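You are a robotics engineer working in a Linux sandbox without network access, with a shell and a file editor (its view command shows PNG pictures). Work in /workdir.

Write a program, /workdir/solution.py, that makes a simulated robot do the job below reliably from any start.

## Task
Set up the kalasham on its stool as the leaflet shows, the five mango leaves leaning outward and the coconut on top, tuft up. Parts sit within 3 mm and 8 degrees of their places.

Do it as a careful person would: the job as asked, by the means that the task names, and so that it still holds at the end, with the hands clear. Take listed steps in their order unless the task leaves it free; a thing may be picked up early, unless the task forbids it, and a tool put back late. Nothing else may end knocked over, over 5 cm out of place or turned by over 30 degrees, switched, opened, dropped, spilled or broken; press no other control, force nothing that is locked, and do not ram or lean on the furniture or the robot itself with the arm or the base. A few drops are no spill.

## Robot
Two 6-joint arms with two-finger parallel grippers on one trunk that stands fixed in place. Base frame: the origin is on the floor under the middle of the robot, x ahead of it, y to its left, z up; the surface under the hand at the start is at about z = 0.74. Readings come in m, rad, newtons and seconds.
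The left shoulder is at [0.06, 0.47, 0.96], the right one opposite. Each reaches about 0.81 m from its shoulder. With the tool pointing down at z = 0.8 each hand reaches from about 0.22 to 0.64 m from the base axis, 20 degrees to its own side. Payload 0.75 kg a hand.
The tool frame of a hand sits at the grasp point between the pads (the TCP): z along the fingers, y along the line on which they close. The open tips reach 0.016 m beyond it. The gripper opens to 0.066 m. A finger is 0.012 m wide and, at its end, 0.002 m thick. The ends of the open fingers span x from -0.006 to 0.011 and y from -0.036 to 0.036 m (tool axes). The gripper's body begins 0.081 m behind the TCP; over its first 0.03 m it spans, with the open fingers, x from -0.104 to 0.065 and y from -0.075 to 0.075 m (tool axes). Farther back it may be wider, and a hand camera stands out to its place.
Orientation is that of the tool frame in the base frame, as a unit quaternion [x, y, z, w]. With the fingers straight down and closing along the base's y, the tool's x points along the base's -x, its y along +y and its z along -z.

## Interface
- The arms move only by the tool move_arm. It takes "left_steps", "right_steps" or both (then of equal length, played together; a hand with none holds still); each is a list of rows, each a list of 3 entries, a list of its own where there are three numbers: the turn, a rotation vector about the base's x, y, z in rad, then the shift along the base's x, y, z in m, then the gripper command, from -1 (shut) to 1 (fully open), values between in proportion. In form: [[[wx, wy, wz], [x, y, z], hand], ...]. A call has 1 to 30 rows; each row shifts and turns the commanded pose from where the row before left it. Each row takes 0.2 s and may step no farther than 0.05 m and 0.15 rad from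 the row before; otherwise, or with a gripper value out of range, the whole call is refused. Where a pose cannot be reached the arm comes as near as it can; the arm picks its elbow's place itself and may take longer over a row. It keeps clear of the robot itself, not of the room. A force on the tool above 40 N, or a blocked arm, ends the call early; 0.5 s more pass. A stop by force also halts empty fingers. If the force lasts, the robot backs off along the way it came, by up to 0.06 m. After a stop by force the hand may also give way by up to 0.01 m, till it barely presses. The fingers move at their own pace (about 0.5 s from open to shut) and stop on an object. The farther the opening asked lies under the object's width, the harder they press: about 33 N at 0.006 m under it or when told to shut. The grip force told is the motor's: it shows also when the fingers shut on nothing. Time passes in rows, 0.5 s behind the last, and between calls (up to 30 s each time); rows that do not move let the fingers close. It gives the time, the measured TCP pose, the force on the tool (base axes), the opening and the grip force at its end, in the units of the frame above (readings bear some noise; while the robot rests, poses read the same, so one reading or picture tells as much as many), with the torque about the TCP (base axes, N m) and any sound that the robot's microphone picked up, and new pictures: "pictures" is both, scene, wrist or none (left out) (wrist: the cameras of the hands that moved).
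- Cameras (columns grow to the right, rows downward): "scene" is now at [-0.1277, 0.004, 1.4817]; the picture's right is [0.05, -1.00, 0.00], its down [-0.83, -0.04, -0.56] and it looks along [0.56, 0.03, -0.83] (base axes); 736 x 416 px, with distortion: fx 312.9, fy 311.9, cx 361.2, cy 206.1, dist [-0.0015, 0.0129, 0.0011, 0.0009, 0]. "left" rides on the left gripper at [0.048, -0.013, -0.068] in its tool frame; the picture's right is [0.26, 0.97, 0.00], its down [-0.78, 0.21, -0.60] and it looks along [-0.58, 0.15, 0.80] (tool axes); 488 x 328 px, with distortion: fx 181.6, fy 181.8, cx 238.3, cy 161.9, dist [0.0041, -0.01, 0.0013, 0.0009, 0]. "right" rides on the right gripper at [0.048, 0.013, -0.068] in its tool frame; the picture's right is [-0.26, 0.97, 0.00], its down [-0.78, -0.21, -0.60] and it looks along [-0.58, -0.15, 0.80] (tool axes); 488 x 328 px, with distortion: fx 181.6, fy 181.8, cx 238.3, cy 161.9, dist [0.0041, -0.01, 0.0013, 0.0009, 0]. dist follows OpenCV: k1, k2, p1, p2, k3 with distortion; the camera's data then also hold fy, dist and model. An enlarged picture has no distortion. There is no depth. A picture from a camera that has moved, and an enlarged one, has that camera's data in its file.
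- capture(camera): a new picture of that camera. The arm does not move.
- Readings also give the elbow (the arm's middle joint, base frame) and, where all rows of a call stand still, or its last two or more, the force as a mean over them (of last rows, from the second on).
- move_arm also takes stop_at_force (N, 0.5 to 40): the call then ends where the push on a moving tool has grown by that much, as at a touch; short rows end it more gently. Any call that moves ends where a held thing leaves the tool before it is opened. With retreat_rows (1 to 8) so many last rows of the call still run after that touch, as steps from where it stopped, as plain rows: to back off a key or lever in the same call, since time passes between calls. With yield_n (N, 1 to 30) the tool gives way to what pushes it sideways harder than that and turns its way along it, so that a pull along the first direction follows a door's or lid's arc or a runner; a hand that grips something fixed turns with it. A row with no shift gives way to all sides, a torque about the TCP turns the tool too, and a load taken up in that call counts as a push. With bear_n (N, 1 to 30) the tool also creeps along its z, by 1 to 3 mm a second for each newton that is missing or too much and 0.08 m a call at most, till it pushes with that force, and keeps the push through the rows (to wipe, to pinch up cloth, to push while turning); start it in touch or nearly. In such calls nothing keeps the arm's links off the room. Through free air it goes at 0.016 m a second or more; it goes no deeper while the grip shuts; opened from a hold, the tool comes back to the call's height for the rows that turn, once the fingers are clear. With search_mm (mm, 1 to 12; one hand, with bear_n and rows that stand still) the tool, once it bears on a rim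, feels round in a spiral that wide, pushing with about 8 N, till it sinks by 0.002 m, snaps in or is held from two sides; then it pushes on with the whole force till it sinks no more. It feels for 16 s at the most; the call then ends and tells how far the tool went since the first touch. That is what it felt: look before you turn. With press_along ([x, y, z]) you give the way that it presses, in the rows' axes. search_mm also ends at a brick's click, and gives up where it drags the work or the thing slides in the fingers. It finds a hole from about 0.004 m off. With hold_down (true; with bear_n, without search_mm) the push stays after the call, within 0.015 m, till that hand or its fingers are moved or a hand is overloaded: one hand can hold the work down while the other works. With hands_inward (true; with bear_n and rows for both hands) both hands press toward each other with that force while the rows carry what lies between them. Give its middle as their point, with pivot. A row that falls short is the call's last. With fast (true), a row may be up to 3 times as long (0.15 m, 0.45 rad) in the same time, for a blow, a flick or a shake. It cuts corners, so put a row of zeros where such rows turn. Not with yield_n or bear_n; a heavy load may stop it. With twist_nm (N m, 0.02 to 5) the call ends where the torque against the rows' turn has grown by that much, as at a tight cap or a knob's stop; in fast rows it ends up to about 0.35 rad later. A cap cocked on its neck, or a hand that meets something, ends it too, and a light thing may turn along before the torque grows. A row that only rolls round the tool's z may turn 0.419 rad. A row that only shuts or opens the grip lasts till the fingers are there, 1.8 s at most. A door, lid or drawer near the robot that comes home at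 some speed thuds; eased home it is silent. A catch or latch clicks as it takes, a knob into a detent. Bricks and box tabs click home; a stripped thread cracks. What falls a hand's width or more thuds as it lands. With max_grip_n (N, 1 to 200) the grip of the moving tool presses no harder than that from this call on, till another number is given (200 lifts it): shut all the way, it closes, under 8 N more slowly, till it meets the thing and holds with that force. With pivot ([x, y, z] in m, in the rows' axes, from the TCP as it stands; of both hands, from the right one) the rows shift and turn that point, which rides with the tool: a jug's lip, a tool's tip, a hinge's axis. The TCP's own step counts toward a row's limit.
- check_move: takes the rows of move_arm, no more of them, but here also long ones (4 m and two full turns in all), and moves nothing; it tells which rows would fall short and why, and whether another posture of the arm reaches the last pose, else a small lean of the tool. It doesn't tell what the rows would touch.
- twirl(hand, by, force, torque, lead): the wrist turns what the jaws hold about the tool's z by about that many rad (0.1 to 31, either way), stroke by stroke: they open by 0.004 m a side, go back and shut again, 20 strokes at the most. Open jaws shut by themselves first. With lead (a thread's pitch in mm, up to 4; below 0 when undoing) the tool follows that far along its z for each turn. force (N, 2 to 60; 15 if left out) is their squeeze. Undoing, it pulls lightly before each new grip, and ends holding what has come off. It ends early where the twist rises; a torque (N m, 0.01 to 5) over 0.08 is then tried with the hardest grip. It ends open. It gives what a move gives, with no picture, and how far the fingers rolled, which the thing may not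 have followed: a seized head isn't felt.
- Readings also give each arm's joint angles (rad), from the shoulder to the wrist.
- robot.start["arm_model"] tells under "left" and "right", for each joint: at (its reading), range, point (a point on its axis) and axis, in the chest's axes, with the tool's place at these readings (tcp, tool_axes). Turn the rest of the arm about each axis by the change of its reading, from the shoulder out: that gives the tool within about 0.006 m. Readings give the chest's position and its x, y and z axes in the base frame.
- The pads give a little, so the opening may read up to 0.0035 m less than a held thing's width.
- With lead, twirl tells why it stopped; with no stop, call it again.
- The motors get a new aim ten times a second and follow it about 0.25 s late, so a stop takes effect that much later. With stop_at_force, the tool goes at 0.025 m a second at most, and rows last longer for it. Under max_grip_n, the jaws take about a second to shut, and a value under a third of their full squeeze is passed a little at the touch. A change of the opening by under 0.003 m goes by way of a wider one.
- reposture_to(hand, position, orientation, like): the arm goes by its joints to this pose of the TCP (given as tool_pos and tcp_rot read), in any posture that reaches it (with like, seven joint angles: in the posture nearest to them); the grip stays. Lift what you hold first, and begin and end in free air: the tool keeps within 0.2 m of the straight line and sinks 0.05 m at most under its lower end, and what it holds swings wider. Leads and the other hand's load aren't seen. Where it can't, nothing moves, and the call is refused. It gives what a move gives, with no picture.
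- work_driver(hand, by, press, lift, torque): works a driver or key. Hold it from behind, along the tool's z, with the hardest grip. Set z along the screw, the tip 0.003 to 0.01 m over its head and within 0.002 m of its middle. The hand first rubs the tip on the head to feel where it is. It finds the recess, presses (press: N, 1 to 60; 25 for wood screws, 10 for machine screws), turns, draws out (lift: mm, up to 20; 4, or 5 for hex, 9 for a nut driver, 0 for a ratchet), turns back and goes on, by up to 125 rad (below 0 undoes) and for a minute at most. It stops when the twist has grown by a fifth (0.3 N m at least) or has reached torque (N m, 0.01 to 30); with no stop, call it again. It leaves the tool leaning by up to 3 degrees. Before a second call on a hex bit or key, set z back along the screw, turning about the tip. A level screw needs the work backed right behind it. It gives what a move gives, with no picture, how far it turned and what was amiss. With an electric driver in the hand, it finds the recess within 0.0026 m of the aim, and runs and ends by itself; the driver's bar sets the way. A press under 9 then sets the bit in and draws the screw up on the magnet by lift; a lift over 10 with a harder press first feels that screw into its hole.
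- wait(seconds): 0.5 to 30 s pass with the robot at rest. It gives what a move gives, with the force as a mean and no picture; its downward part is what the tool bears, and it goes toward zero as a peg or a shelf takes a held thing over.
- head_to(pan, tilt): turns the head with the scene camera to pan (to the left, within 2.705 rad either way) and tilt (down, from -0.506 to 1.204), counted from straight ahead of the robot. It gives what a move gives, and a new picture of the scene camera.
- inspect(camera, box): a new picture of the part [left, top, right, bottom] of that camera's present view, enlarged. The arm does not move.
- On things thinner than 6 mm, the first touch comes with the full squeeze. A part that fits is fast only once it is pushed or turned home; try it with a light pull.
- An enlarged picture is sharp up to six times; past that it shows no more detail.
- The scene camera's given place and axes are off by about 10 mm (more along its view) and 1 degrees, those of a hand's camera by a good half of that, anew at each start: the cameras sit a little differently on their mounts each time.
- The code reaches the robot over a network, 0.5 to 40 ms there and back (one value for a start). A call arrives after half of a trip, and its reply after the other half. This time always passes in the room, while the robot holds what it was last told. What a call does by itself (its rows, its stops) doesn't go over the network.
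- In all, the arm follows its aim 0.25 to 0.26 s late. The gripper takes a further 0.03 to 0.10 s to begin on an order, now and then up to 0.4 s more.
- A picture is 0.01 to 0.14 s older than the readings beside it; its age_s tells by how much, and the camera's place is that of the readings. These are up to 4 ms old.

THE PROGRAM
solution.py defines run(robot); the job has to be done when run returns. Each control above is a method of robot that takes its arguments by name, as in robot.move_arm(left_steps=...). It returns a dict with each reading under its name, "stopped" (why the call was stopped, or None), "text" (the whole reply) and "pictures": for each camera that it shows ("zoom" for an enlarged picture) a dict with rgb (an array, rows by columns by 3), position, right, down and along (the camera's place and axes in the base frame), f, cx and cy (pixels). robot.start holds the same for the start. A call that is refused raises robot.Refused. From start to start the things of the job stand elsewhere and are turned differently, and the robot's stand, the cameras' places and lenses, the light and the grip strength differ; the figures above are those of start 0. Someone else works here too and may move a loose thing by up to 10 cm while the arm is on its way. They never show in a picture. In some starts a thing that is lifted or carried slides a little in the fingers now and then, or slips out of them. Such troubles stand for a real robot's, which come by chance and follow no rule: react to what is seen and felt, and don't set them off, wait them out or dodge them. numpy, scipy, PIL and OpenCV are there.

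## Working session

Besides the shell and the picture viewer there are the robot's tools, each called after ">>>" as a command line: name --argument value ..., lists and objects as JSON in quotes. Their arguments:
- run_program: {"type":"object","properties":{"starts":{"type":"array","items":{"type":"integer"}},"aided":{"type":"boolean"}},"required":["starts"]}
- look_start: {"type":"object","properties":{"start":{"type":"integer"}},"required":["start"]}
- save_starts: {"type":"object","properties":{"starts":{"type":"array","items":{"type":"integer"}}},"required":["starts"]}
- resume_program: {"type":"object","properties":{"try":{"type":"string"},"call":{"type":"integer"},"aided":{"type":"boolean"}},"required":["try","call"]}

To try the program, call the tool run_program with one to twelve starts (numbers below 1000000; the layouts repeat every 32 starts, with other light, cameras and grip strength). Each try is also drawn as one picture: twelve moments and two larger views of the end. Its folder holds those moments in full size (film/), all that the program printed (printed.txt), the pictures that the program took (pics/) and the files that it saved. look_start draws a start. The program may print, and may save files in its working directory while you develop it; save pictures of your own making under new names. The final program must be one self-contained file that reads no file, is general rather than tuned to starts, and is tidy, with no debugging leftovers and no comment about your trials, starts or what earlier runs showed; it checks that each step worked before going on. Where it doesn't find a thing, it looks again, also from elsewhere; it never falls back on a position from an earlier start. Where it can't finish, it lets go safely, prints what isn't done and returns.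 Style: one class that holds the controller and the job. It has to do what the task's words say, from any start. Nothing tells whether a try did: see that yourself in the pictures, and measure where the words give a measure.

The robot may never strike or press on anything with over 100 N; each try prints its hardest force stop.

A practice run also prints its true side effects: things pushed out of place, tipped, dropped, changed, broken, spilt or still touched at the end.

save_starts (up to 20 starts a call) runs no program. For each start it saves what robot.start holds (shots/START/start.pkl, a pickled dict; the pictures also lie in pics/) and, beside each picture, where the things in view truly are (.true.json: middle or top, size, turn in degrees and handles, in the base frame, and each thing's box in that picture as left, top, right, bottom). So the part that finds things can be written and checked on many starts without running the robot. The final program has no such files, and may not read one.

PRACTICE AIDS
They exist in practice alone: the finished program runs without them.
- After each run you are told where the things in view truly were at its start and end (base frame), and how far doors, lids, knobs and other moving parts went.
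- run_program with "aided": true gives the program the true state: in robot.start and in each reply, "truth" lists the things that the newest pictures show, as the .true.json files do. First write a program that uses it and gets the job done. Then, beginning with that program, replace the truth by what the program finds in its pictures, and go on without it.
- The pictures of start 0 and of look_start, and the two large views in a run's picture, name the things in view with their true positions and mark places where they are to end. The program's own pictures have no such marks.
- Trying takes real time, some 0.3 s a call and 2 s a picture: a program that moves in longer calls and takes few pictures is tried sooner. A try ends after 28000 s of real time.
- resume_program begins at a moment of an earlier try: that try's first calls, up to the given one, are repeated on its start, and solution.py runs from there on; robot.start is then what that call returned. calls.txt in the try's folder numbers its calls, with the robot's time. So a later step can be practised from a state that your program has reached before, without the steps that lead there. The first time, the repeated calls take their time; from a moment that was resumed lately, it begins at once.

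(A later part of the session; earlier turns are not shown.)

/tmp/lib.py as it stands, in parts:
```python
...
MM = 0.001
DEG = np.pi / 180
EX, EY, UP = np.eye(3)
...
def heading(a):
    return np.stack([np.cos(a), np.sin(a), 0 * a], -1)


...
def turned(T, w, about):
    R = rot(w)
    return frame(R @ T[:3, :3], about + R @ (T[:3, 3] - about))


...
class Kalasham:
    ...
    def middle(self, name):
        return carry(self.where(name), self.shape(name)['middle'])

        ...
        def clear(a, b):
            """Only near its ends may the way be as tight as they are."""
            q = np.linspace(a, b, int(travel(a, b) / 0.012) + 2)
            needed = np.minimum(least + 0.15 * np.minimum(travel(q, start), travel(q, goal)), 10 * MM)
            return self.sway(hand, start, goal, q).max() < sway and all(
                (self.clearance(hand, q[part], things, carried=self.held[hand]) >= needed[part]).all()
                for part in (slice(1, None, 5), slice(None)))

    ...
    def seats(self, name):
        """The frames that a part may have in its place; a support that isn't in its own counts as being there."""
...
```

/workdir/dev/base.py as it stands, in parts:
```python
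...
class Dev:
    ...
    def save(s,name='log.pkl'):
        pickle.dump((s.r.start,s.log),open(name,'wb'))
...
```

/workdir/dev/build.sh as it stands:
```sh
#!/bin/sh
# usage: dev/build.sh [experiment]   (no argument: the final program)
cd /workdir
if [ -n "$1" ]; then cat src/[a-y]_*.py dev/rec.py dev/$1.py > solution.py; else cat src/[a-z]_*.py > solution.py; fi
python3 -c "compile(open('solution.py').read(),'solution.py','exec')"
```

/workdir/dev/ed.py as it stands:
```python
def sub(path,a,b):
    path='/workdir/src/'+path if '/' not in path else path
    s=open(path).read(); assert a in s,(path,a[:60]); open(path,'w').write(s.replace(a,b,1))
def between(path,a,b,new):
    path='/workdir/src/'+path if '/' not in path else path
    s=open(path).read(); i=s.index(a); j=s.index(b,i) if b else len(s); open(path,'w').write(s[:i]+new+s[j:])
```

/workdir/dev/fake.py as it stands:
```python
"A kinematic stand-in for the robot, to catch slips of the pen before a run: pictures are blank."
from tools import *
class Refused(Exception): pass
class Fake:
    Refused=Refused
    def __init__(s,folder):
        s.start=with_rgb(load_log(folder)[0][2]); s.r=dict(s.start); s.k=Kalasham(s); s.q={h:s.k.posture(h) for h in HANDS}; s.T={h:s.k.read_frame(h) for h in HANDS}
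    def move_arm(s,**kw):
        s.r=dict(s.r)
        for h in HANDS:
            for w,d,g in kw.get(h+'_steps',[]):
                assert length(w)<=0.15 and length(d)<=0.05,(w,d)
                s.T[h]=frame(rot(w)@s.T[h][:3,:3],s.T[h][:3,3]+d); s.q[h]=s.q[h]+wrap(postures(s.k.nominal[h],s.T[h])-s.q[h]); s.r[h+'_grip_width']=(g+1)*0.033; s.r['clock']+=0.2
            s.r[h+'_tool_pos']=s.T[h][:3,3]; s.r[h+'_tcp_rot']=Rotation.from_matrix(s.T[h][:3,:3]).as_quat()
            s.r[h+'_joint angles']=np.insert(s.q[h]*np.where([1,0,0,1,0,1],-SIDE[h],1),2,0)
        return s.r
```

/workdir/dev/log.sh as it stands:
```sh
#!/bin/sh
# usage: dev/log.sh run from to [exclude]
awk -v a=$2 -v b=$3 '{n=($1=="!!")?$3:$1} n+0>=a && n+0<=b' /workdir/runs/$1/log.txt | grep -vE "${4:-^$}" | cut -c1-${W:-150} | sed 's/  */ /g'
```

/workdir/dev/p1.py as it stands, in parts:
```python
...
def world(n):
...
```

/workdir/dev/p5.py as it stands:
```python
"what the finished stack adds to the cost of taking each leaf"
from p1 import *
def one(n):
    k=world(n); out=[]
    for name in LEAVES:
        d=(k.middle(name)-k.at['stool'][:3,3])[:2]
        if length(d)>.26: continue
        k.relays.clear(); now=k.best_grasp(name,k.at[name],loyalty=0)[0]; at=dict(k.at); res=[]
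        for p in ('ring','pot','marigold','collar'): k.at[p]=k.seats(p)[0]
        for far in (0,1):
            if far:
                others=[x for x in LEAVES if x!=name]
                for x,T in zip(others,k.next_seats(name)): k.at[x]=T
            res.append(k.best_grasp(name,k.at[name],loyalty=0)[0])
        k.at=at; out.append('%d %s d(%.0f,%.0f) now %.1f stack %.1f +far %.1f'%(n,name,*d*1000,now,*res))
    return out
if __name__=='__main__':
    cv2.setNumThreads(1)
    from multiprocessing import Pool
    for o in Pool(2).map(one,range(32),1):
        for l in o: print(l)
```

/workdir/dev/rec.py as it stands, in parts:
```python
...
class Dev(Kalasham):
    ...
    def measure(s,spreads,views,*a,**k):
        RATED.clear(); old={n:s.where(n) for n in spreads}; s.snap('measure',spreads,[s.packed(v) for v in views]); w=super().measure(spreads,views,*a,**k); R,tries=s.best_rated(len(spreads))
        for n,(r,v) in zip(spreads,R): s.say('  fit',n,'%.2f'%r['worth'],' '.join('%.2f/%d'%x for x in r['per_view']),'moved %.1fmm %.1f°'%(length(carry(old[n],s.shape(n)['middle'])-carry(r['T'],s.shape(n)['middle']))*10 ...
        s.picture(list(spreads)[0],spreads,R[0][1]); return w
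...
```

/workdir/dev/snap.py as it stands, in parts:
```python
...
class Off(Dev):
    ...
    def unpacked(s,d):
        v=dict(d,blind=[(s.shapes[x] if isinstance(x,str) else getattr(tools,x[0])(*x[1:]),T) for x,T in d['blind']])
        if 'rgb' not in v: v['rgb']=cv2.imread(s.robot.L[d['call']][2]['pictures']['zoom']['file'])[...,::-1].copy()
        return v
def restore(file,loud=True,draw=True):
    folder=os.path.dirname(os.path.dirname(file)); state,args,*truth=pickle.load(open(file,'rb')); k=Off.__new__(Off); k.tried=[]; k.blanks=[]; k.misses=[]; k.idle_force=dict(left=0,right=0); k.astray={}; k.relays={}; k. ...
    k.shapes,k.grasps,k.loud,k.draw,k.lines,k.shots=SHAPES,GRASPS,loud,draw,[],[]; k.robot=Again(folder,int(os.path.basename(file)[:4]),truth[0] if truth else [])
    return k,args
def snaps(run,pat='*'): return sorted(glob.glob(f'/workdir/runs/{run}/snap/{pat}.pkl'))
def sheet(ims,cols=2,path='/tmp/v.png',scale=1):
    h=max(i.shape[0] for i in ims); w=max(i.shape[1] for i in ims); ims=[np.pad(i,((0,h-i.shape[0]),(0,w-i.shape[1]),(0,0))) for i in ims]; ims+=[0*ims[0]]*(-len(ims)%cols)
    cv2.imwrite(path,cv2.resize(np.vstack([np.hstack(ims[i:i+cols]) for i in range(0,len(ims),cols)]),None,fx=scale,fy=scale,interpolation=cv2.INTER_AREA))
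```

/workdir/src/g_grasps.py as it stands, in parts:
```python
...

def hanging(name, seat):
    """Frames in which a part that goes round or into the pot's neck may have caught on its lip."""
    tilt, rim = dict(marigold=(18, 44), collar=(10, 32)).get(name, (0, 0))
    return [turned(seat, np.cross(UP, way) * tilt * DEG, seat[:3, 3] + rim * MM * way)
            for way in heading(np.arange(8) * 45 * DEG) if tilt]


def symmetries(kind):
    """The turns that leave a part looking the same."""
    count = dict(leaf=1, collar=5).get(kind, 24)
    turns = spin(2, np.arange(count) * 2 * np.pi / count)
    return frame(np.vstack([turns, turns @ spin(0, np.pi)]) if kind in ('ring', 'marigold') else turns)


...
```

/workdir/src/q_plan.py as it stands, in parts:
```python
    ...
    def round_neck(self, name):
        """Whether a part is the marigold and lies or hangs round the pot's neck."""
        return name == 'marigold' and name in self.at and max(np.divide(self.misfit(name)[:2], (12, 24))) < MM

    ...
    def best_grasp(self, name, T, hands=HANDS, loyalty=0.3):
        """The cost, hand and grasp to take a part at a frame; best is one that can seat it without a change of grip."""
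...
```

```bash
cd /workdir; export OMP_NUM_THREADS=1 OPENBLAS_NUM_THREADS=1; time python3 dev/p5.py; dev/log.sh 031_start183 190 300 | cut -c1-170
```

```text
0 leaf1 d(55,-152) now 8.6 stack 8.6 +far 8.7
0 leaf2 d(82,-215) now 9.5 stack 9.5 +far 7.1
1 leaf2 d(-170,14) now 3.9 stack 3.9 +far 6.6
1 leaf3 d(30,-166) now 8.6 stack 8.9 +far 8.9
2 leaf1 d(31,-214) now 7.5 stack 7.5 +far 7.5
2 leaf3 d(-223,-57) now 2.0 stack 2.0 +far 2.2
3 leaf1 d(-28,-150) now 1.6 stack 2.3 +far 2.5
4 leaf1 d(-183,-44) now 2.1 stack 2.1 +far 2.2
4 leaf4 d(-19,-117) now 7.2 stack 7.2 +far 7.2
5 leaf1 d(33,-159) now 2.1 stack 2.5 +far 2.7
5 leaf3 d(-160,-7) now 3.1 stack 3.9 +far 4.6
5 leaf4 d(36,-238) now 2.2 stack 2.2 +far 5.6
6 leaf1 d(140,-188) now 2.8 stack 3.3 +far 5.1
6 leaf3 d(128,-75) now 3.2 stack 9.3 +far 9.3
7 leaf2 d(-136,-59) now 3.3 stack 4.3 +far 4.6
7 leaf5 d(66,-130) now 2.9 stack 3.6 +far 3.9
8 leaf3 d(-34,-239) now 5.9 stack 5.9 +far 5.9
9 leaf4 d(11,-175) now 4.6 stack 7.1 +far 7.1
10 leaf2 d(101,-232) now 9.3 stack 9.3 +far 9.3
10 leaf3 d(-187,26) now 1.8 stack 1.8 +far 5.7
10 leaf4 d(10,-102) now 3.6 stack 7.6 +far 7.6
11 leaf5 d(28,-190) now 1.3 stack 1.3 +far 2.6
12 leaf4 d(20,-202) now 6.0 stack 6.0 +far 6.0
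13 leaf1 d(-182,-8) now 3.2 stack 2.6 +far 6.6
13 leaf3 d(80,-234) now 2.7 stack 6.4 +far 6.4
14 leaf4 d(103,-178) now 4.8 stack 4.8 +far 7.8
14 leaf5 d(-16,-105) now 2.2 stack 3.0 +far 3.9
15 leaf1 d(-166,-33) now 2.6 stack 3.5 +far 6.6
15 leaf2 d(58,-179) now 7.4 stack 7.4 +far 7.4
15 leaf4 d(-164,-115) now 3.4 stack 3.4 +far 5.4
16 leaf3 d(-32,-237) now 1.9 stack 1.9 +far 2.1
16 leaf4 d(-171,-78) now 2.0 stack 2.0 +far 3.4
17 leaf1 d(-152,-176) now 2.4 stack 2.4 +far 2.5
17 leaf4 d(-11,-162) now 7.9 stack 7.4 +far 7.4
18 leaf5 d(87,-198) now 10.6 stack 10.6 +far 10.6
19 leaf2 d(100,-118) now 4.1 stack 9.0 +far 9.0
19 leaf4 d(142,-182) now 2.1 stack 2.3 +far 2.3
20 leaf2 d(-173,-153) now 6.3 stack 6.3 +far 6.3
20 leaf4 d(17,-212) now 2.9 stack 2.9 +far 6.5
21 leaf1 d(158,-102) now 3.4 stack 3.9 +far 4.2
21 leaf2 d(140,34) now 2.6 stack 6.8 +far 6.8
21 leaf3 d(32,-254) now 1.2 stack 1.2 +far 3.6
21 leaf4 d(153,-35) now 3.8 stack 7.4 +far 6.2
22 leaf1 d(209,-108) now 3.2 stack 3.7 +far 5.3
22 leaf5 d(165,-133) now 7.7 stack 7.7 +far 7.7
23 leaf3 d(120,-162) now 4.8 stack 7.7 +far 7.7
23 leaf5 d(131,78) now inf stack 17.8 +far 17.8
24 leaf1 d(95,-192) now 3.2 stack 4.8 +far 7.4
25 leaf3 d(68,-157) now 4.9 stack 4.9 +far 4.9
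25 leaf4 d(177,-17) now 3.1 stack 5.1 +far 6.0
27 leaf1 d(-149,8) now 3.0 stack 4.1 +far 4.7
27 leaf2 d(-165,-80) now 2.4 stack 2.4 +far 3.6
27 leaf4 d(135,-13) now 2.5 stack 15.0 +far 15.5
27 leaf5 d(67,-172) now 7.2 stack 7.2 +far 7.2
28 leaf5 d(-29,-154) now 6.1 stack 6.1 +far 6.1
29 leaf5 d(43,-215) now 9.8 stack 9.8 +far 9.8
30 leaf1 d(-160,-22) now 3.8 stack 4.0 +far 7.7
31 leaf5 d(151,-67) now 5.2 stack 5.2 +far 10.3
 191 372s fit marigold 0.68 0.69/98 0.76/120 moved 0.9mm 0.3° err[2 1 1] tilt 1/0
 191 372s misfit marigold [ -54.3 335.1 -101.3] 0.7°
 191 372s misfit marigold [ -54.3 335.1 -101.3] 0.7°
 195 380s settle x3 [ 0.2 -0.1 0.2]
 197 384s grip left miss [-0.2 0.1 -0.6] -> [-1.1 4.8 -2. ] w 16.4 F 20.0 lean 31
 200 387s load marigold 0.65 0.70/52 0.73/104 tries 1 shift [ 0.4 0.2 -0.4] turn [1. 0. 1.] w 16.4 err[2 0 0] tilt 1/1
 202 394s posts 1
 204 399s settle x2 [-0. -0.3 0.2]
 208 404s fit marigold 0.58 0.71/43 0.68/52 0.61/106 moved 1.2mm 1.0° err[1 0 1] tilt 1/1
 208 404s fit pot 0.66 0.78/95 0.84/56 0.76/121 moved 0.2mm 0.1° err[0 0 0] tilt 0/0
 213 416s settle x5 [ 1. 0.3 -0.3]
 216 416s fit marigold 0.65 0.77/40 0.70/52 0.70/106 moved 0.9mm 0.7° err[0 0 1] tilt 0/0
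 216 416s fit pot 0.67 0.81/89 0.82/54 0.78/123 moved 0.1mm 0.1° err[0 0 0] tilt 0/0
 218 425s grip left miss [2.2 0.3 6.6] -> [2.2 0.2 6.5] w 24.4 F 0.1 lean 32
 219 427s HUNG?
 222 427s fit marigold 0.32 0.41/78 0.43/47 0.53/65 moved 12.3mm 24.6° err[ -5 0 -20] tilt 0/28
 222 427s fit pot 0.66 0.73/151 0.85/78 0.83/146 moved 0.2mm 0.5° err[0 0 0] tilt 0/0
 222 427s NOT SEATED marigold 
 222 427s review
 225 439s fit stool 0.76 0.77/160 moved 0.1mm 0.0° err[0 0 0] tilt 0/0
 225 439s posts 1
 229 447s fit pot 0.61 0.67/211 0.75/182 moved 0.4mm 0.3° err[0 0 1] tilt 0/0
 229 447s fit stool 0.76 0.78/160 0.71/71 moved 0.0mm 0.0° err[0 0 0] tilt 0/0
 229 447s misfit pot [-0.4 -0.4 -0.1] 0.3°
 229 447s fit marigold 0.34 0.47/89 0.49/73 moved 13.0mm 18.3° err[ -5 0 -20] tilt 0/28
 229 447s fit pot 0.60 0.72/194 0.76/178 moved 0.0mm 0.0° err[0 0 1] tilt 0/0
 229 447s posts 1
 234 463s fit marigold 0.34 0.49/91 0.53/81 moved 13.5mm 15.5° err[ -5 0 -20] tilt 0/28
 234 463s fit pot 0.59 0.70/209 0.69/197 moved 0.1mm 0.0° err[0 0 1] tilt 0/0
 234 463s posts 1
 238 475s fit marigold 0.36 0.43/94 0.66/99 moved 14.6mm 19.0° err[ -5 0 -20] tilt 0/28
 238 475s fit pot 0.60 0.71/214 0.74/159 moved 0.1mm 0.0° err[ 0 -1 1] tilt 0/0
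 238 475s reviewed ['ring', 'pot']
 247 475s see marigold scene []
 247 475s see marigold scene []
 250 482s see marigold right []
 254 490s see marigold right []
 258 496s see marigold right []
 262 504s see marigold right []
 266 513s see marigold right []
 270 520s see marigold right []
 274 528s see marigold right []
 278 535s see marigold right []
 282 544s see marigold left []
 286 554s see marigold left []
 290 563s see marigold left []
 294 572s see marigold left []
 298 580s see marigold left []
real	0m30.885s
user	0m56.783s
sys	0m2.186s
```

```bash
cd /workdir; ls runs/031_start183 runs/031_start183/fits | tail -50; ls runs/031_start183/snap | tail -30
```

```text
0055_seepot.jpg
0055_seering.jpg
0058_seeleaf.jpg
0068_seeleaf.jpg
0072_seeleaf.jpg
0083_seeleaf.jpg
0087_seeleaf.jpg
0099_seeleaf.jpg
0103_seering.jpg
0106_ring.jpg
0114_load.jpg
0121_ring.jpg
0126_ring.jpg
0134_ring.jpg
0138_ring.jpg
0143_ring.jpg
0148_seepot.jpg
0152_pot.jpg
0159_load.jpg
0162_load.jpg
0168_pot.jpg
0174_pot.jpg
0178_pot.jpg
0183_pot.jpg
0188_seemarigold.jpg
0191_marigold.jpg
0200_load.jpg
0208_marigold.jpg
0216_marigold.jpg
0222_marigold.jpg
0225_stool.jpg
0229_marigold.jpg
0229_pot.jpg
0234_marigold.jpg
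0238_marigold.jpg
0304_stool.jpg
0308_pot.jpg
0308_ring.jpg
0374_stool.jpg
0381_pot.jpg
0381_ring.jpg
0447_stool.jpg
0452_pot.jpg
0452_ring.jpg
0518_stool.jpg
0522_pot.jpg
0522_ring.jpg
0588_stool.jpg
0592_pot.jpg
0592_ring.jpg
0488_see.pkl
0492_see.pkl
0496_see.pkl
0500_see.pkl
0504_see.pkl
0508_see.pkl
0512_see.pkl
0516_review.pkl
0516_see.pkl
0518_measure.pkl
0522_advance.pkl
0522_measure.pkl
0531_see.pkl
0534_see.pkl
0538_see.pkl
0542_see.pkl
0546_see.pkl
0550_see.pkl
0554_see.pkl
0558_see.pkl
0562_see.pkl
0566_see.pkl
0570_see.pkl
0574_see.pkl
0578_see.pkl
0582_see.pkl
0586_review.pkl
0586_see.pkl
0588_measure.pkl
0592_measure.pkl
```

```bash
cd /workdir; export OMP_NUM_THREADS=1 OPENBLAS_NUM_THREADS=1; cat > /tmp/h1.py <<'E'
import sys; sys.path.insert(0,'/workdir/dev')
from snap import *
ims=[]
for f in ['0222','0229','0234','0238']:
    fs=snaps('031_start183',f+'_measure')
    k,(spreads,views)=restore(fs[0],False)
    views=[k.unpacked(v) for v in views]
    for v in views: ims.append(cv2.resize(v['rgb'][...,::-1],(400,280)))
    print(f,list(spreads),[v['camera'] for v in views],[ (t['name'],t['centre'],t.get('tilt'),t.get('yaw')) for t in k.robot.truth if 'marig' in t['name']])
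sheet(ims,3)
E
python3 /tmp/h1.py; grep -n "marigold" src/c_solids.py src/f_find.py src/d_vision.py
```

```text
0222 ['marigold', 'pot'] ['scene', 'left', 'right'] [('marigold ring', [0.477, -0.054, 0.879], 28, -137.0)]
0229 ['marigold', 'pot'] ['scene', 'right'] [('marigold ring', [0.477, -0.054, 0.879], 28, -137.0)]
0234 ['marigold', 'pot'] ['scene', 'right'] [('marigold ring', [0.477, -0.054, 0.879], 28, -137.0)]
0238 ['marigold', 'pot'] ['scene', 'right'] [('marigold ring', [0.477, -0.054, 0.879], 28, -137.0)]
src/c_solids.py:194:def make_marigold(radius=43.8, tube=8.0):
src/c_solids.py:316:        ring=make_ring(), pot=make_pot(), marigold=make_marigold(), collar=make_collar(), leaf=make_leaf(),
src/f_find.py:5:               ring=(29, 24, 0.42), marigold=(38, 19, 0.6), coconut=(36, 15, 0.3))
src/f_find.py:7:RESTS = dict(ring=[(0, 0, 1), (90, 0, 8)], pot=[(0, 0, 1), (53, 0, 12), (100, 0, 12)], marigold=[(0, 0, 1)],
```

View /tmp/v.png

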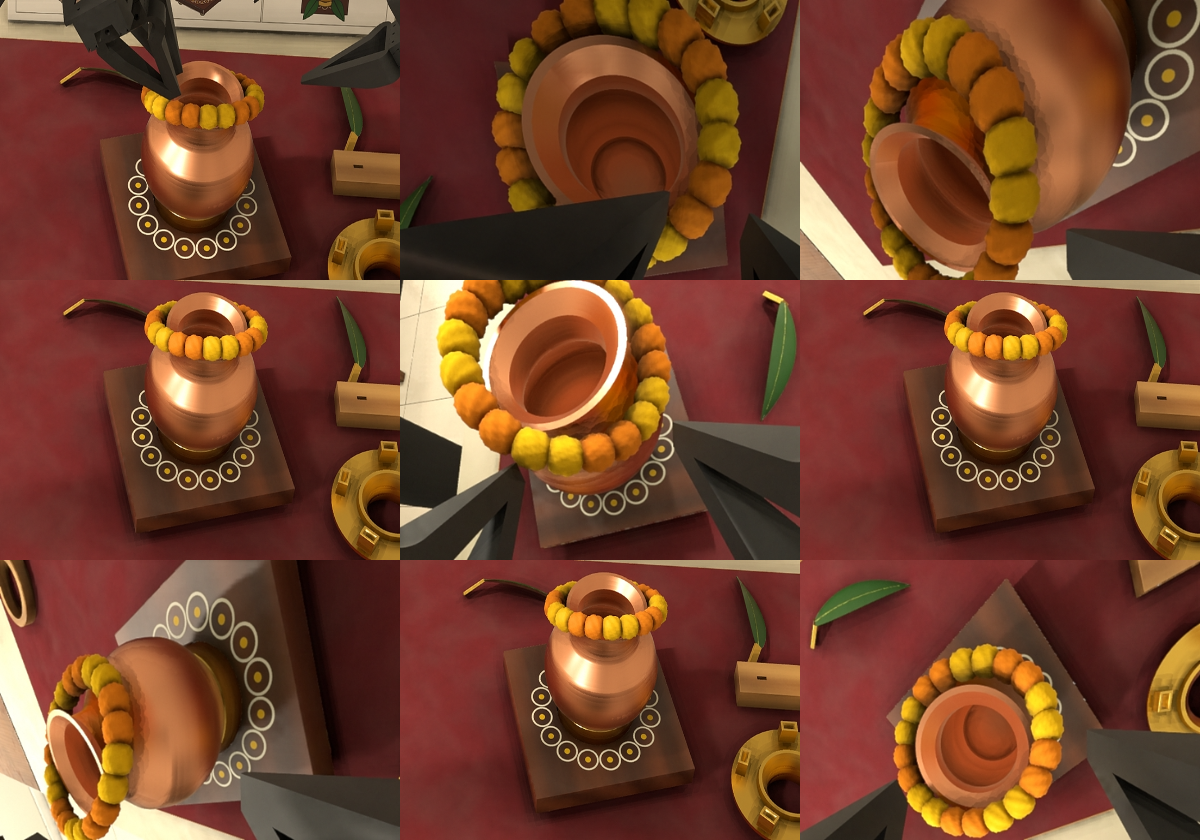

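```bash
cd /workdir; export OMP_NUM_THREADS=1 OPENBLAS_NUM_THREADS=1; python3 - <<'E'
import sys; sys.path.insert(0,'/workdir/dev')
from ed import *
between('g_grasps.py','def hanging','def symmetries','''def hanging(name, seat):
    """Frames in which a part that goes round or into the pot's neck may have caught on its lip."""
    rim, *tilts = dict(marigold=(44, 17, 28), collar=(32, 10)).get(name, (0,))
    return [turned(seat, np.cross(UP, way) * tilt * DEG, seat[:3, 3] + rim * MM * way)
            for tilt in tilts for way in heading(np.arange(10) * 36 * DEG)]


''')
sub('q_plan.py','(12, 24))','(15, 28))')
E
cat > /tmp/h2.py <<'E'
import sys; sys.path.insert(0,'/workdir/dev')
from snap import *
ims=[]
for f in ['0222','0229','0234','0238']:
    fs=snaps('031_start183',f+'_measure')
    k,(spreads,views)=restore(fs[0],True); t=time.process_time()
    views=[k.unpacked(v) for v in views]
    w=k.measure(spreads,views,5,hanging('marigold',k.at['marigold'])); print(w,time.process_time()-t,k.round_neck('marigold')); ims+=k.shots
    print(k.best_grasp('marigold',k.at['marigold'])[:2])
sheet(ims,2,scale=.7)
E
dev/build.sh t1; sed -n 1,30p dev/tools.py; python3 /tmp/h2.py
```

```text
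import pickle, time, glob, sys, os
_src=''.join(open(f).read() for f in sorted(glob.glob('/workdir/src/[a-y]_*.py'))); open('/tmp/lib.py','w').write(_src); exec(compile(_src,'/tmp/lib.py','exec'))
np.set_printoptions(precision=3, suppress=True, linewidth=170)
from mont import mont
def overlay(view,items,s=2,crop=None,pad=15):
    im=cv2.resize(np.ascontiguousarray(view['rgb'][...,::-1]),None,fx=s,fy=s,interpolation=cv2.INTER_CUBIC); al=[]
    for k,(shape,T) in enumerate(items):
        P,uv,n,kind=outline(view,shape,T,[it for j,it in enumerate(items) if j!=k]); al.append(uv)
        for p,nn,kk in zip(uv,n,kind):
            q=(p+0.5)*s-0.5
            cv2.circle(im,tuple(int(x*16) for x in q),16,[(255,255,0),(255,0,255),(255,255,255)][min(kk,2)],-1,cv2.LINE_AA,4)
            if kk==1 and crop=='n': cv2.line(im,tuple(int(x) for x in q),tuple(int(x) for x in q+nn*6),(255,0,255))
    if crop and sum(len(a) for a in al):
        a=np.vstack(al); c=(a.min(0)+a.max(0))/2; h=(a.max(0)-a.min(0)).max()/2+pad
        im=cv2.getRectSubPix(im,(int(2*h*s),int(2*h*s)),tuple(map(float,c*s)))
    return im
def geo_views():
    V,X,tr=pickle.load(open('/workdir/dev/geo.pkl','rb'))
    return {k:dict(rgb=v['rgb'],T=frame(v['R'],v['C']),f=v['f'],c=v['c'],blind=[],doubt=doubt(0.5*MM,0.15*DEG)) for k,v in V.items()},tr
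def shapefit(make,params,sig,T,views,rounds=5,spread=None):
    "params: dict name->value/tuple; sig: same keys -> sd"
    keys=list(params); sizes=[np.size(params[k]) for k in keys]
    x0=np.concatenate([np.ravel(params[k]) for k in keys]).astype(float); sg=np.concatenate([np.broadcast_to(np.ravel(sig[k]),n) for k,n in zip(keys,sizes)]).astype(float)
    def un(x): return {k:(tuple(v) if np.ndim(params[k]) else v[0]) for k,v in zip(keys,np.split(x,np.cumsum(sizes)[:-1]))}
    x=x0.copy(); spread=doubt(2*MM,2*DEG) if spread is None else spread
    (r,),views=fit([(make(**un(x)),T,spread)],views); T=r['T']; ux=np.zeros(len(x)); up=np.zeros(6+6*len(views))
    for it in range(rounds):
        width=max(1.0,4-it*0.6); sh=make(**un(x)); alt=[make(**un(x+np.eye(len(x))[j]*0.02)) for j in range(len(x))]
        A=[];b=[];W=[]; c=carry(T,sh['middle'])
        for k,v in enumerate(views):
  fit marigold 0.67 0.84/60 0.71/52 0.76/91 moved 21.1mm 27.8° err[0 0 0] tilt 28/28
  fit pot 0.68 0.79/150 0.93/72 0.76/150 moved 0.6mm 0.8° err[ 1 -1  0] tilt 0/0
  misfit marigold [ 4.9  0.4 20.5] 27.8°
[np.float64(0.6658956523747089), np.float64(0.6769509993822818)] 3.985661843 True
  misfit marigold [ 4.9  0.4 20.5] 27.8°
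  misfit marigold [ 4.9  0.4 20.5] 27.8°
(np.float64(1.4230577806595137), 'right')
  fit marigold 0.65 0.87/78 0.65/89 moved 20.8mm 27.6° err[1 0 0] tilt 28/28
  fit pot 0.64 0.80/171 0.79/173 moved 0.0mm 0.0° err[0 0 1] tilt 0/0
  misfit marigold [ 5.4  0.5 20.1] 27.6°
[np.float64(0.6465057753007023), np.float64(0.6419095308163714)] 2.1953119709999998 True
  misfit marigold [ 5.4  0.5 20.1] 27.6°
  misfit marigold [ 5.4  0.5 20.1] 27.6°
(np.float64(1.4703144891489397), 'right')
  fit marigold 0.66 0.87/77 0.73/101 moved 21.2mm 27.9° err[0 0 0] tilt 28/28
  fit pot 0.64 0.79/176 0.73/176 moved 0.1mm 0.0° err[ 0 -1  1] tilt 0/0
  misfit marigold [ 5.1  0.7 20.6] 27.9°
[np.float64(0.6648230332995945), np.float64(0.6414428341040267)] 2.3840415229999996 True
  misfit marigold [ 5.1  0.7 20.6] 27.9°
  misfit marigold [ 5.1  0.7 20.6] 27.9°
(np.float64(1.469001483273846), 'right')
  fit marigold 0.64 0.87/77 0.65/101 moved 21.2mm 27.8° err[1 0 0] tilt 28/28
  fit pot 0.70 0.81/174 0.89/116 moved 0.1mm 0.0° err[ 0 -1  1] tilt 0/0
  misfit marigold [ 5.2  0.7 20.5] 27.8°
[np.float64(0.6411790628806292), np.float64(0.697899884989959)] 2.0823067360000014 True
  misfit marigold [ 5.2  0.7 20.5] 27.8°
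  misfit marigold [ 5.2  0.7 20.5] 27.8°
(np.float64(1.4692833833180918), 'right')
```

```bash
cd /workdir; export OMP_NUM_THREADS=1 OPENBLAS_NUM_THREADS=1; cat > dev/p7.py <<'E'
"cost of taking a leaf at each stage of the stack"
from p1 import *
def one(a):
    n,name=a; k=world(n); out=[]
    for p in (None,'ring','pot','marigold','collar'):
        if p: k.at[p]=k.seats(p)[0]; k.done.append(p)
        k.relays.clear(); c,h,g=k.best_grasp(name,k.at[name],loyalty=0)
        out.append('%.1f%s'%(c,'' if h is None else h[0]+'w%.0f g%.1f'%(g['width']*1000,g['cost'])))
        if p=='ring':
            pot=k.at.pop('pot'); out.append('(no pot %.1f)'%k.best_grasp(name,k.at[name],loyalty=0)[0]); k.at['pot']=pot
    print(n,name,k.middle(name).round(3),k.at['stool'][:2,3].round(3),out,flush=True)
if __name__=='__main__':
    cv2.setNumThreads(1)
    from multiprocessing import Pool
    Pool(2).map(one,[(23,'leaf5'),(27,'leaf4'),(6,'leaf3'),(19,'leaf2'),(10,'leaf2'),(10,'leaf4'),(18,'leaf5'),(31,'leaf5'),(21,'leaf2'),(21,'leaf4'),(29,'leaf5')],1)
E
python3 dev/p7.py; ls runs | tr '\n' ' '; python3 - <<'E'
from PIL import Image
import glob
a=[Image.open(glob.glob(f'/workdir/shots/{n}/pics/*scene.png')[0]).crop((200,60,560,290)).resize((720,460)) for n in (23,27)]
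im=Image.new('RGB',(1440,460)); im.paste(a[0],(0,0)); im.paste(a[1],(720,0)); im.save('/tmp/v.png')
E
```

```text
23 leaf5 [0.606 0.024 0.753] [ 0.475 -0.054] ['inf', 'inf', '(no pot 14.2)', '14.2lw8 g1.7', '14.2lw8 g1.7', '17.8lw8 g1.7']
27 leaf4 [ 0.607 -0.013  0.756] [ 0.472 -0.   ] ['2.5rw2 g1.3', '2.5rw2 g1.3', '(no pot 2.5)', '4.2rw2 g2.8', '15.0rw2 g3.1', '15.0rw2 g3.1']
19 leaf2 [ 0.532 -0.153  0.752] [ 0.432 -0.035] ['4.1rw8 g3.2', '4.1rw8 g3.2', '(no pot 4.1)', '8.9rw2 g3.8', '8.9rw2 g3.8', '9.0rw2 g3.8']
6 leaf3 [ 0.521 -0.14   0.751] [ 0.393 -0.066] ['3.2rw8 g2.3', '3.2rw8 g2.3', '(no pot 3.2)', '8.5rw2 g2.6', '8.5rw2 g2.6', '8.9rw2 g3.8']
10 leaf2 [ 0.62  -0.242  0.747] [ 0.52 -0.01] ['9.3rw2 g1.7', '9.3rw2 g1.7', '(no pot 9.3)', '9.7rw2 g1.7', '9.7rw2 g1.7', '10.2rw2 g3.8']
10 leaf4 [ 0.529 -0.112  0.751] [ 0.52 -0.01] ['3.6rw2 g2.7', '3.6rw2 g2.7', '(no pot 3.6)', '6.7rw2 g5.1', '7.5rw8 g1.9', '7.5rw8 g1.9']
18 leaf5 [ 0.652 -0.274  0.755] [ 0.565 -0.076] ['10.6rw2 g0.1', '10.6rw2 g0.1', '(no pot 10.6)', '10.6rw2 g0.1', '10.6rw2 g0.1', '10.6rw2 g0.1']
31 leaf5 [ 0.639 -0.081  0.748] [ 0.488 -0.014] ['5.2rw2 g3.8', '5.2rw2 g3.8', '(no pot 5.2)', '5.2rw2 g3.8', '5.2rw2 g3.8', '5.2rw2 g3.8']
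21 leaf2 [0.494 0.037 0.751] [0.354 0.003] ['2.6rw2 g1.1', '2.6rw2 g1.1', '(no pot 2.6)', '3.0rw2 g1.1', '3.4rw2 g1.1', '6.9rw2 g1.1']
21 leaf4 [ 0.507 -0.032  0.751] [0.354 0.003] ['3.8lw2 g2.2', '3.8lw2 g2.2', '(no pot 2.8)', '3.8lw2 g1.9', '5.0rw8 g3.2', '7.4lw2 g1.4']
29 leaf5 [ 0.581 -0.256  0.746] [ 0.537 -0.041] ['9.8rw2 g3.8', '9.8rw2 g3.8', '(no pot 9.8)', '9.6rw2 g3.8', '9.6rw2 g3.8', '9.6rw2 g3.8']
001_start0 004_start0 005_start0 006_start0 006_start22 006_start25 007_start3 008_start0 008_start22 009_start32 009_start33 009_start34 009_start35 009_start36 009_start37 009_start38 009_start39 009_start40 009_start41 009_start42 009_start43 010_start32 010_start33 011_start34 011_start39 012_start32 012_start37 012_start39 012_start41 013_start32 013_start37 013_start39 013_start41 014_start32 014_start37 014_start39 014_start41 015_start32 015_start34 015_start37 015_start39 015_start41 015_start44 016_start32 016_start34 016_start37 016_start39 016_start41 016_start44 017_start39 018_start32 018_start37 018_start39 018_start44 019_start61 019_start64 019_start65 019_start68 020_start67 020_start70 020_start72 020_start74 020_start75 020_start77 020_start78 020_start79 020_start80 020_start81 020_start82 020_start83 021_start66 021_start84 021_start85 021_start86 021_start87 021_start88 021_start89 021_start90 021_start91 021_start92 021_start94 021_start95 022_start101 022_start102 022_start105 022_start108 022_start96 022_start98 024_start106 024_start99 025_start106 025_start119 025_start121 025_start99 026_start106 026_start119 026_start121 026_start99 027_start106 027_start121 028_start136 028_start139 028_start140 028_start148 028_start153 028_start158 029_start139 029_start148 029_start153 029_start158 030_start129 030_start131 030_start138 030_start151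 030_start154 030_start155 031_start163 031_start170 031_start183 031_start187 
```

View /tmp/v.png

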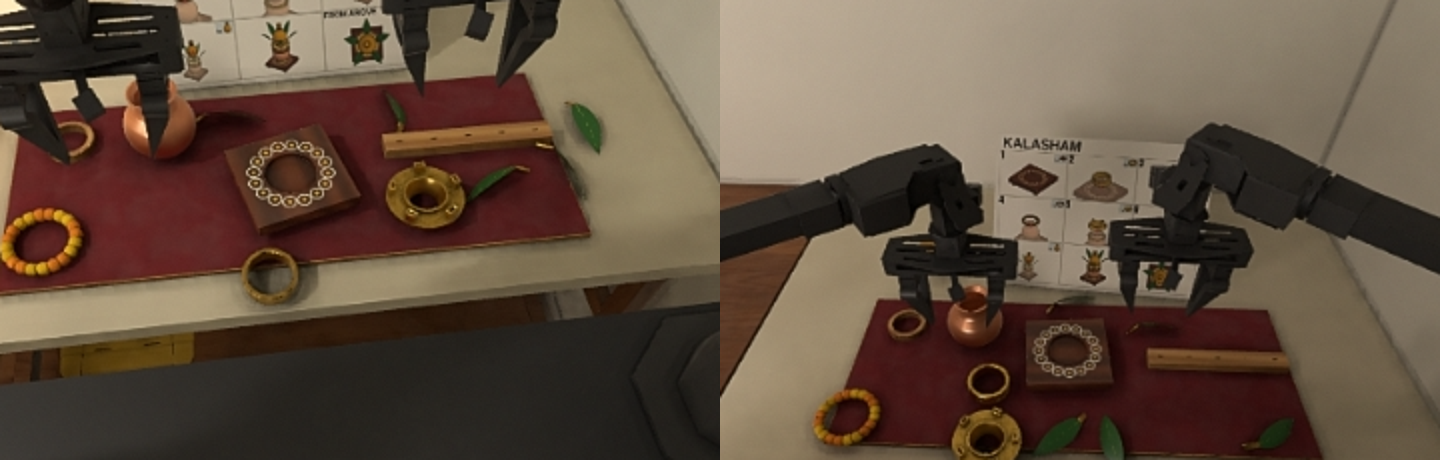

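```bash
cd /workdir; for r in 021_start87 026_start119 030_start151; do echo == $r; grep -E "approach|SEATED|SETB|!!|put|pass|END|grip " runs/$r/log.txt | cut -c1-130 | tail -42; done; grep -E "DRAG" runs/031_start183/log.txt runs/031_start187/log.txt
```

```text
== 021_start87
== 026_start119
  51  137s approach left coconut w28 tip [ 10.  -0. 122.] cost 0.0
  60  157s   grip left miss [ 0.2  0.6 -0.2] -> [-0.   0.7 -1. ] w 28.6 F 33.1 lean 4
  63  161s put down left
  68  179s   grip left miss [0.9 1.4 5. ] -> [1.  1.9 4.8] w 38.0 F 0.9 lean 13
== 030_start151
  51  128s approach right ring w5 tip [ 16. -28.   1.] cost 0.2
  59  146s   grip right miss [ 1.6 -0.5 -0.8] -> [ 1.7  0.2 -0.5] w 5.2 F 32.8 lean 9
  92  196s   grip right miss [ 0.8 -0.8  2.3] -> [ 1.6 -0.1  2. ] w 14.7 F 0.1 lean 1
  96  198s SEATED ring [ 0.4 -1. ]
 101  213s approach left pot w3 tip [-23.  15.  91.] cost 0.0
 110  233s   grip left miss [-2.4 -0.8 -0.8] -> [-1.  -2.8  0.8] w 3.2 F 32.9 lean 34
 137  267s   grip left miss [0.7 0.  2.4] -> [ 0.8 -0.2  2.3] w 12.0 F 0.1 lean 44
 141  269s SEATED pot [ 1.1 -0.2]
 146  283s approach left marigold w16 tip [-2. 43. -4.] cost 0.1
 154  301s   grip left miss [-0.1  0.  -1.1] -> [-0.6 -0.2 -1.3] w 16.0 F 32.8 lean 31
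 180  344s   grip left miss [-2.6  0.6 -2.2] -> [-1.9  1.3 -2.5] w 26.2 F 0.0 lean 31
 184  346s NOT SEATED marigold 
 184  346s SETBACK Setback: the marigold does not sit well.
 211  408s SETBACK Setback: the marigold is not where it was.
 229  430s SETBACK Setback: the marigold is not where it was.
 248  459s SETBACK Setback: the marigold is not where it was.
 266  483s SETBACK Setback: the marigold is not where it was.
 284  509s SETBACK Setback: the marigold is not where it was.
 302  533s SETBACK Setback: the marigold is not where it was.
 320  558s SETBACK Setback: the marigold is not where it was.
 339  587s SETBACK Setback: the marigold is not where it was.
 357  612s SETBACK Setback: the marigold is not where it was.
 375  639s SETBACK Setback: the marigold is not where it was.
 393  662s SETBACK Setback: the marigold is not where it was.
 411  688s SETBACK Setback: the marigold is not where it was.
 412  692s END Not in place: marigold, collar, leaf1, leaf2, leaf3, leaf4, leaf5, coconut.
runs/031_start183/log.txt:  58  121s DRAG right leaf1 [ 0.542 -0.503  0.74 ] [-0.029 -0.008] lean 3
runs/031_start183/log.txt:  68  147s DRAGGED to [ 0.539 -0.505  0.743] off [26.  6.  3.] turned 43
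runs/031_start183/log.txt:  72  161s DRAG right leaf3 [ 0.597 -0.217  0.75 ] [0.03  0.005] lean 19
runs/031_start183/log.txt:  83  189s DRAGGED to [ 0.597 -0.208  0.751] off [-30.   3.   1.] turned 2
runs/031_start183/log.txt:  87  199s DRAG right leaf4 [ 0.454 -0.439  0.748] [-0.031  0.039] lean 1
runs/031_start183/log.txt:  99  228s DRAGGED to [ 0.451 -0.428  0.752] off [ 29. -28.   4.] turned 93
runs/031_start187/log.txt:  60  141s DRAG right leaf4 [ 0.609 -0.007  0.75 ] [-0.028 -0.064] lean 53
runs/031_start187/log.txt:  72  175s DRAGGED to [ 0.615 -0.011  0.755] off [33. 61.  5.] turned 10
runs/031_start187/log.txt:  76  186s DRAG left leaf1 [0.323 0.009 0.748] [0.016 0.047] lean 5
runs/031_start187/log.txt:  87  216s DRAGGED to [0.322 0.009 0.752] off [-17. -47.   4.] turned 70
runs/031_start187/log.txt:  91  224s DRAG right leaf2 [ 0.339 -0.324  0.751] [0.054 0.084] lean 4
runs/031_start187/log.txt: 102  249s DRAGGED to [ 0.39  -0.303  0.751] off [ -3. -64.   1.] turned 37
```

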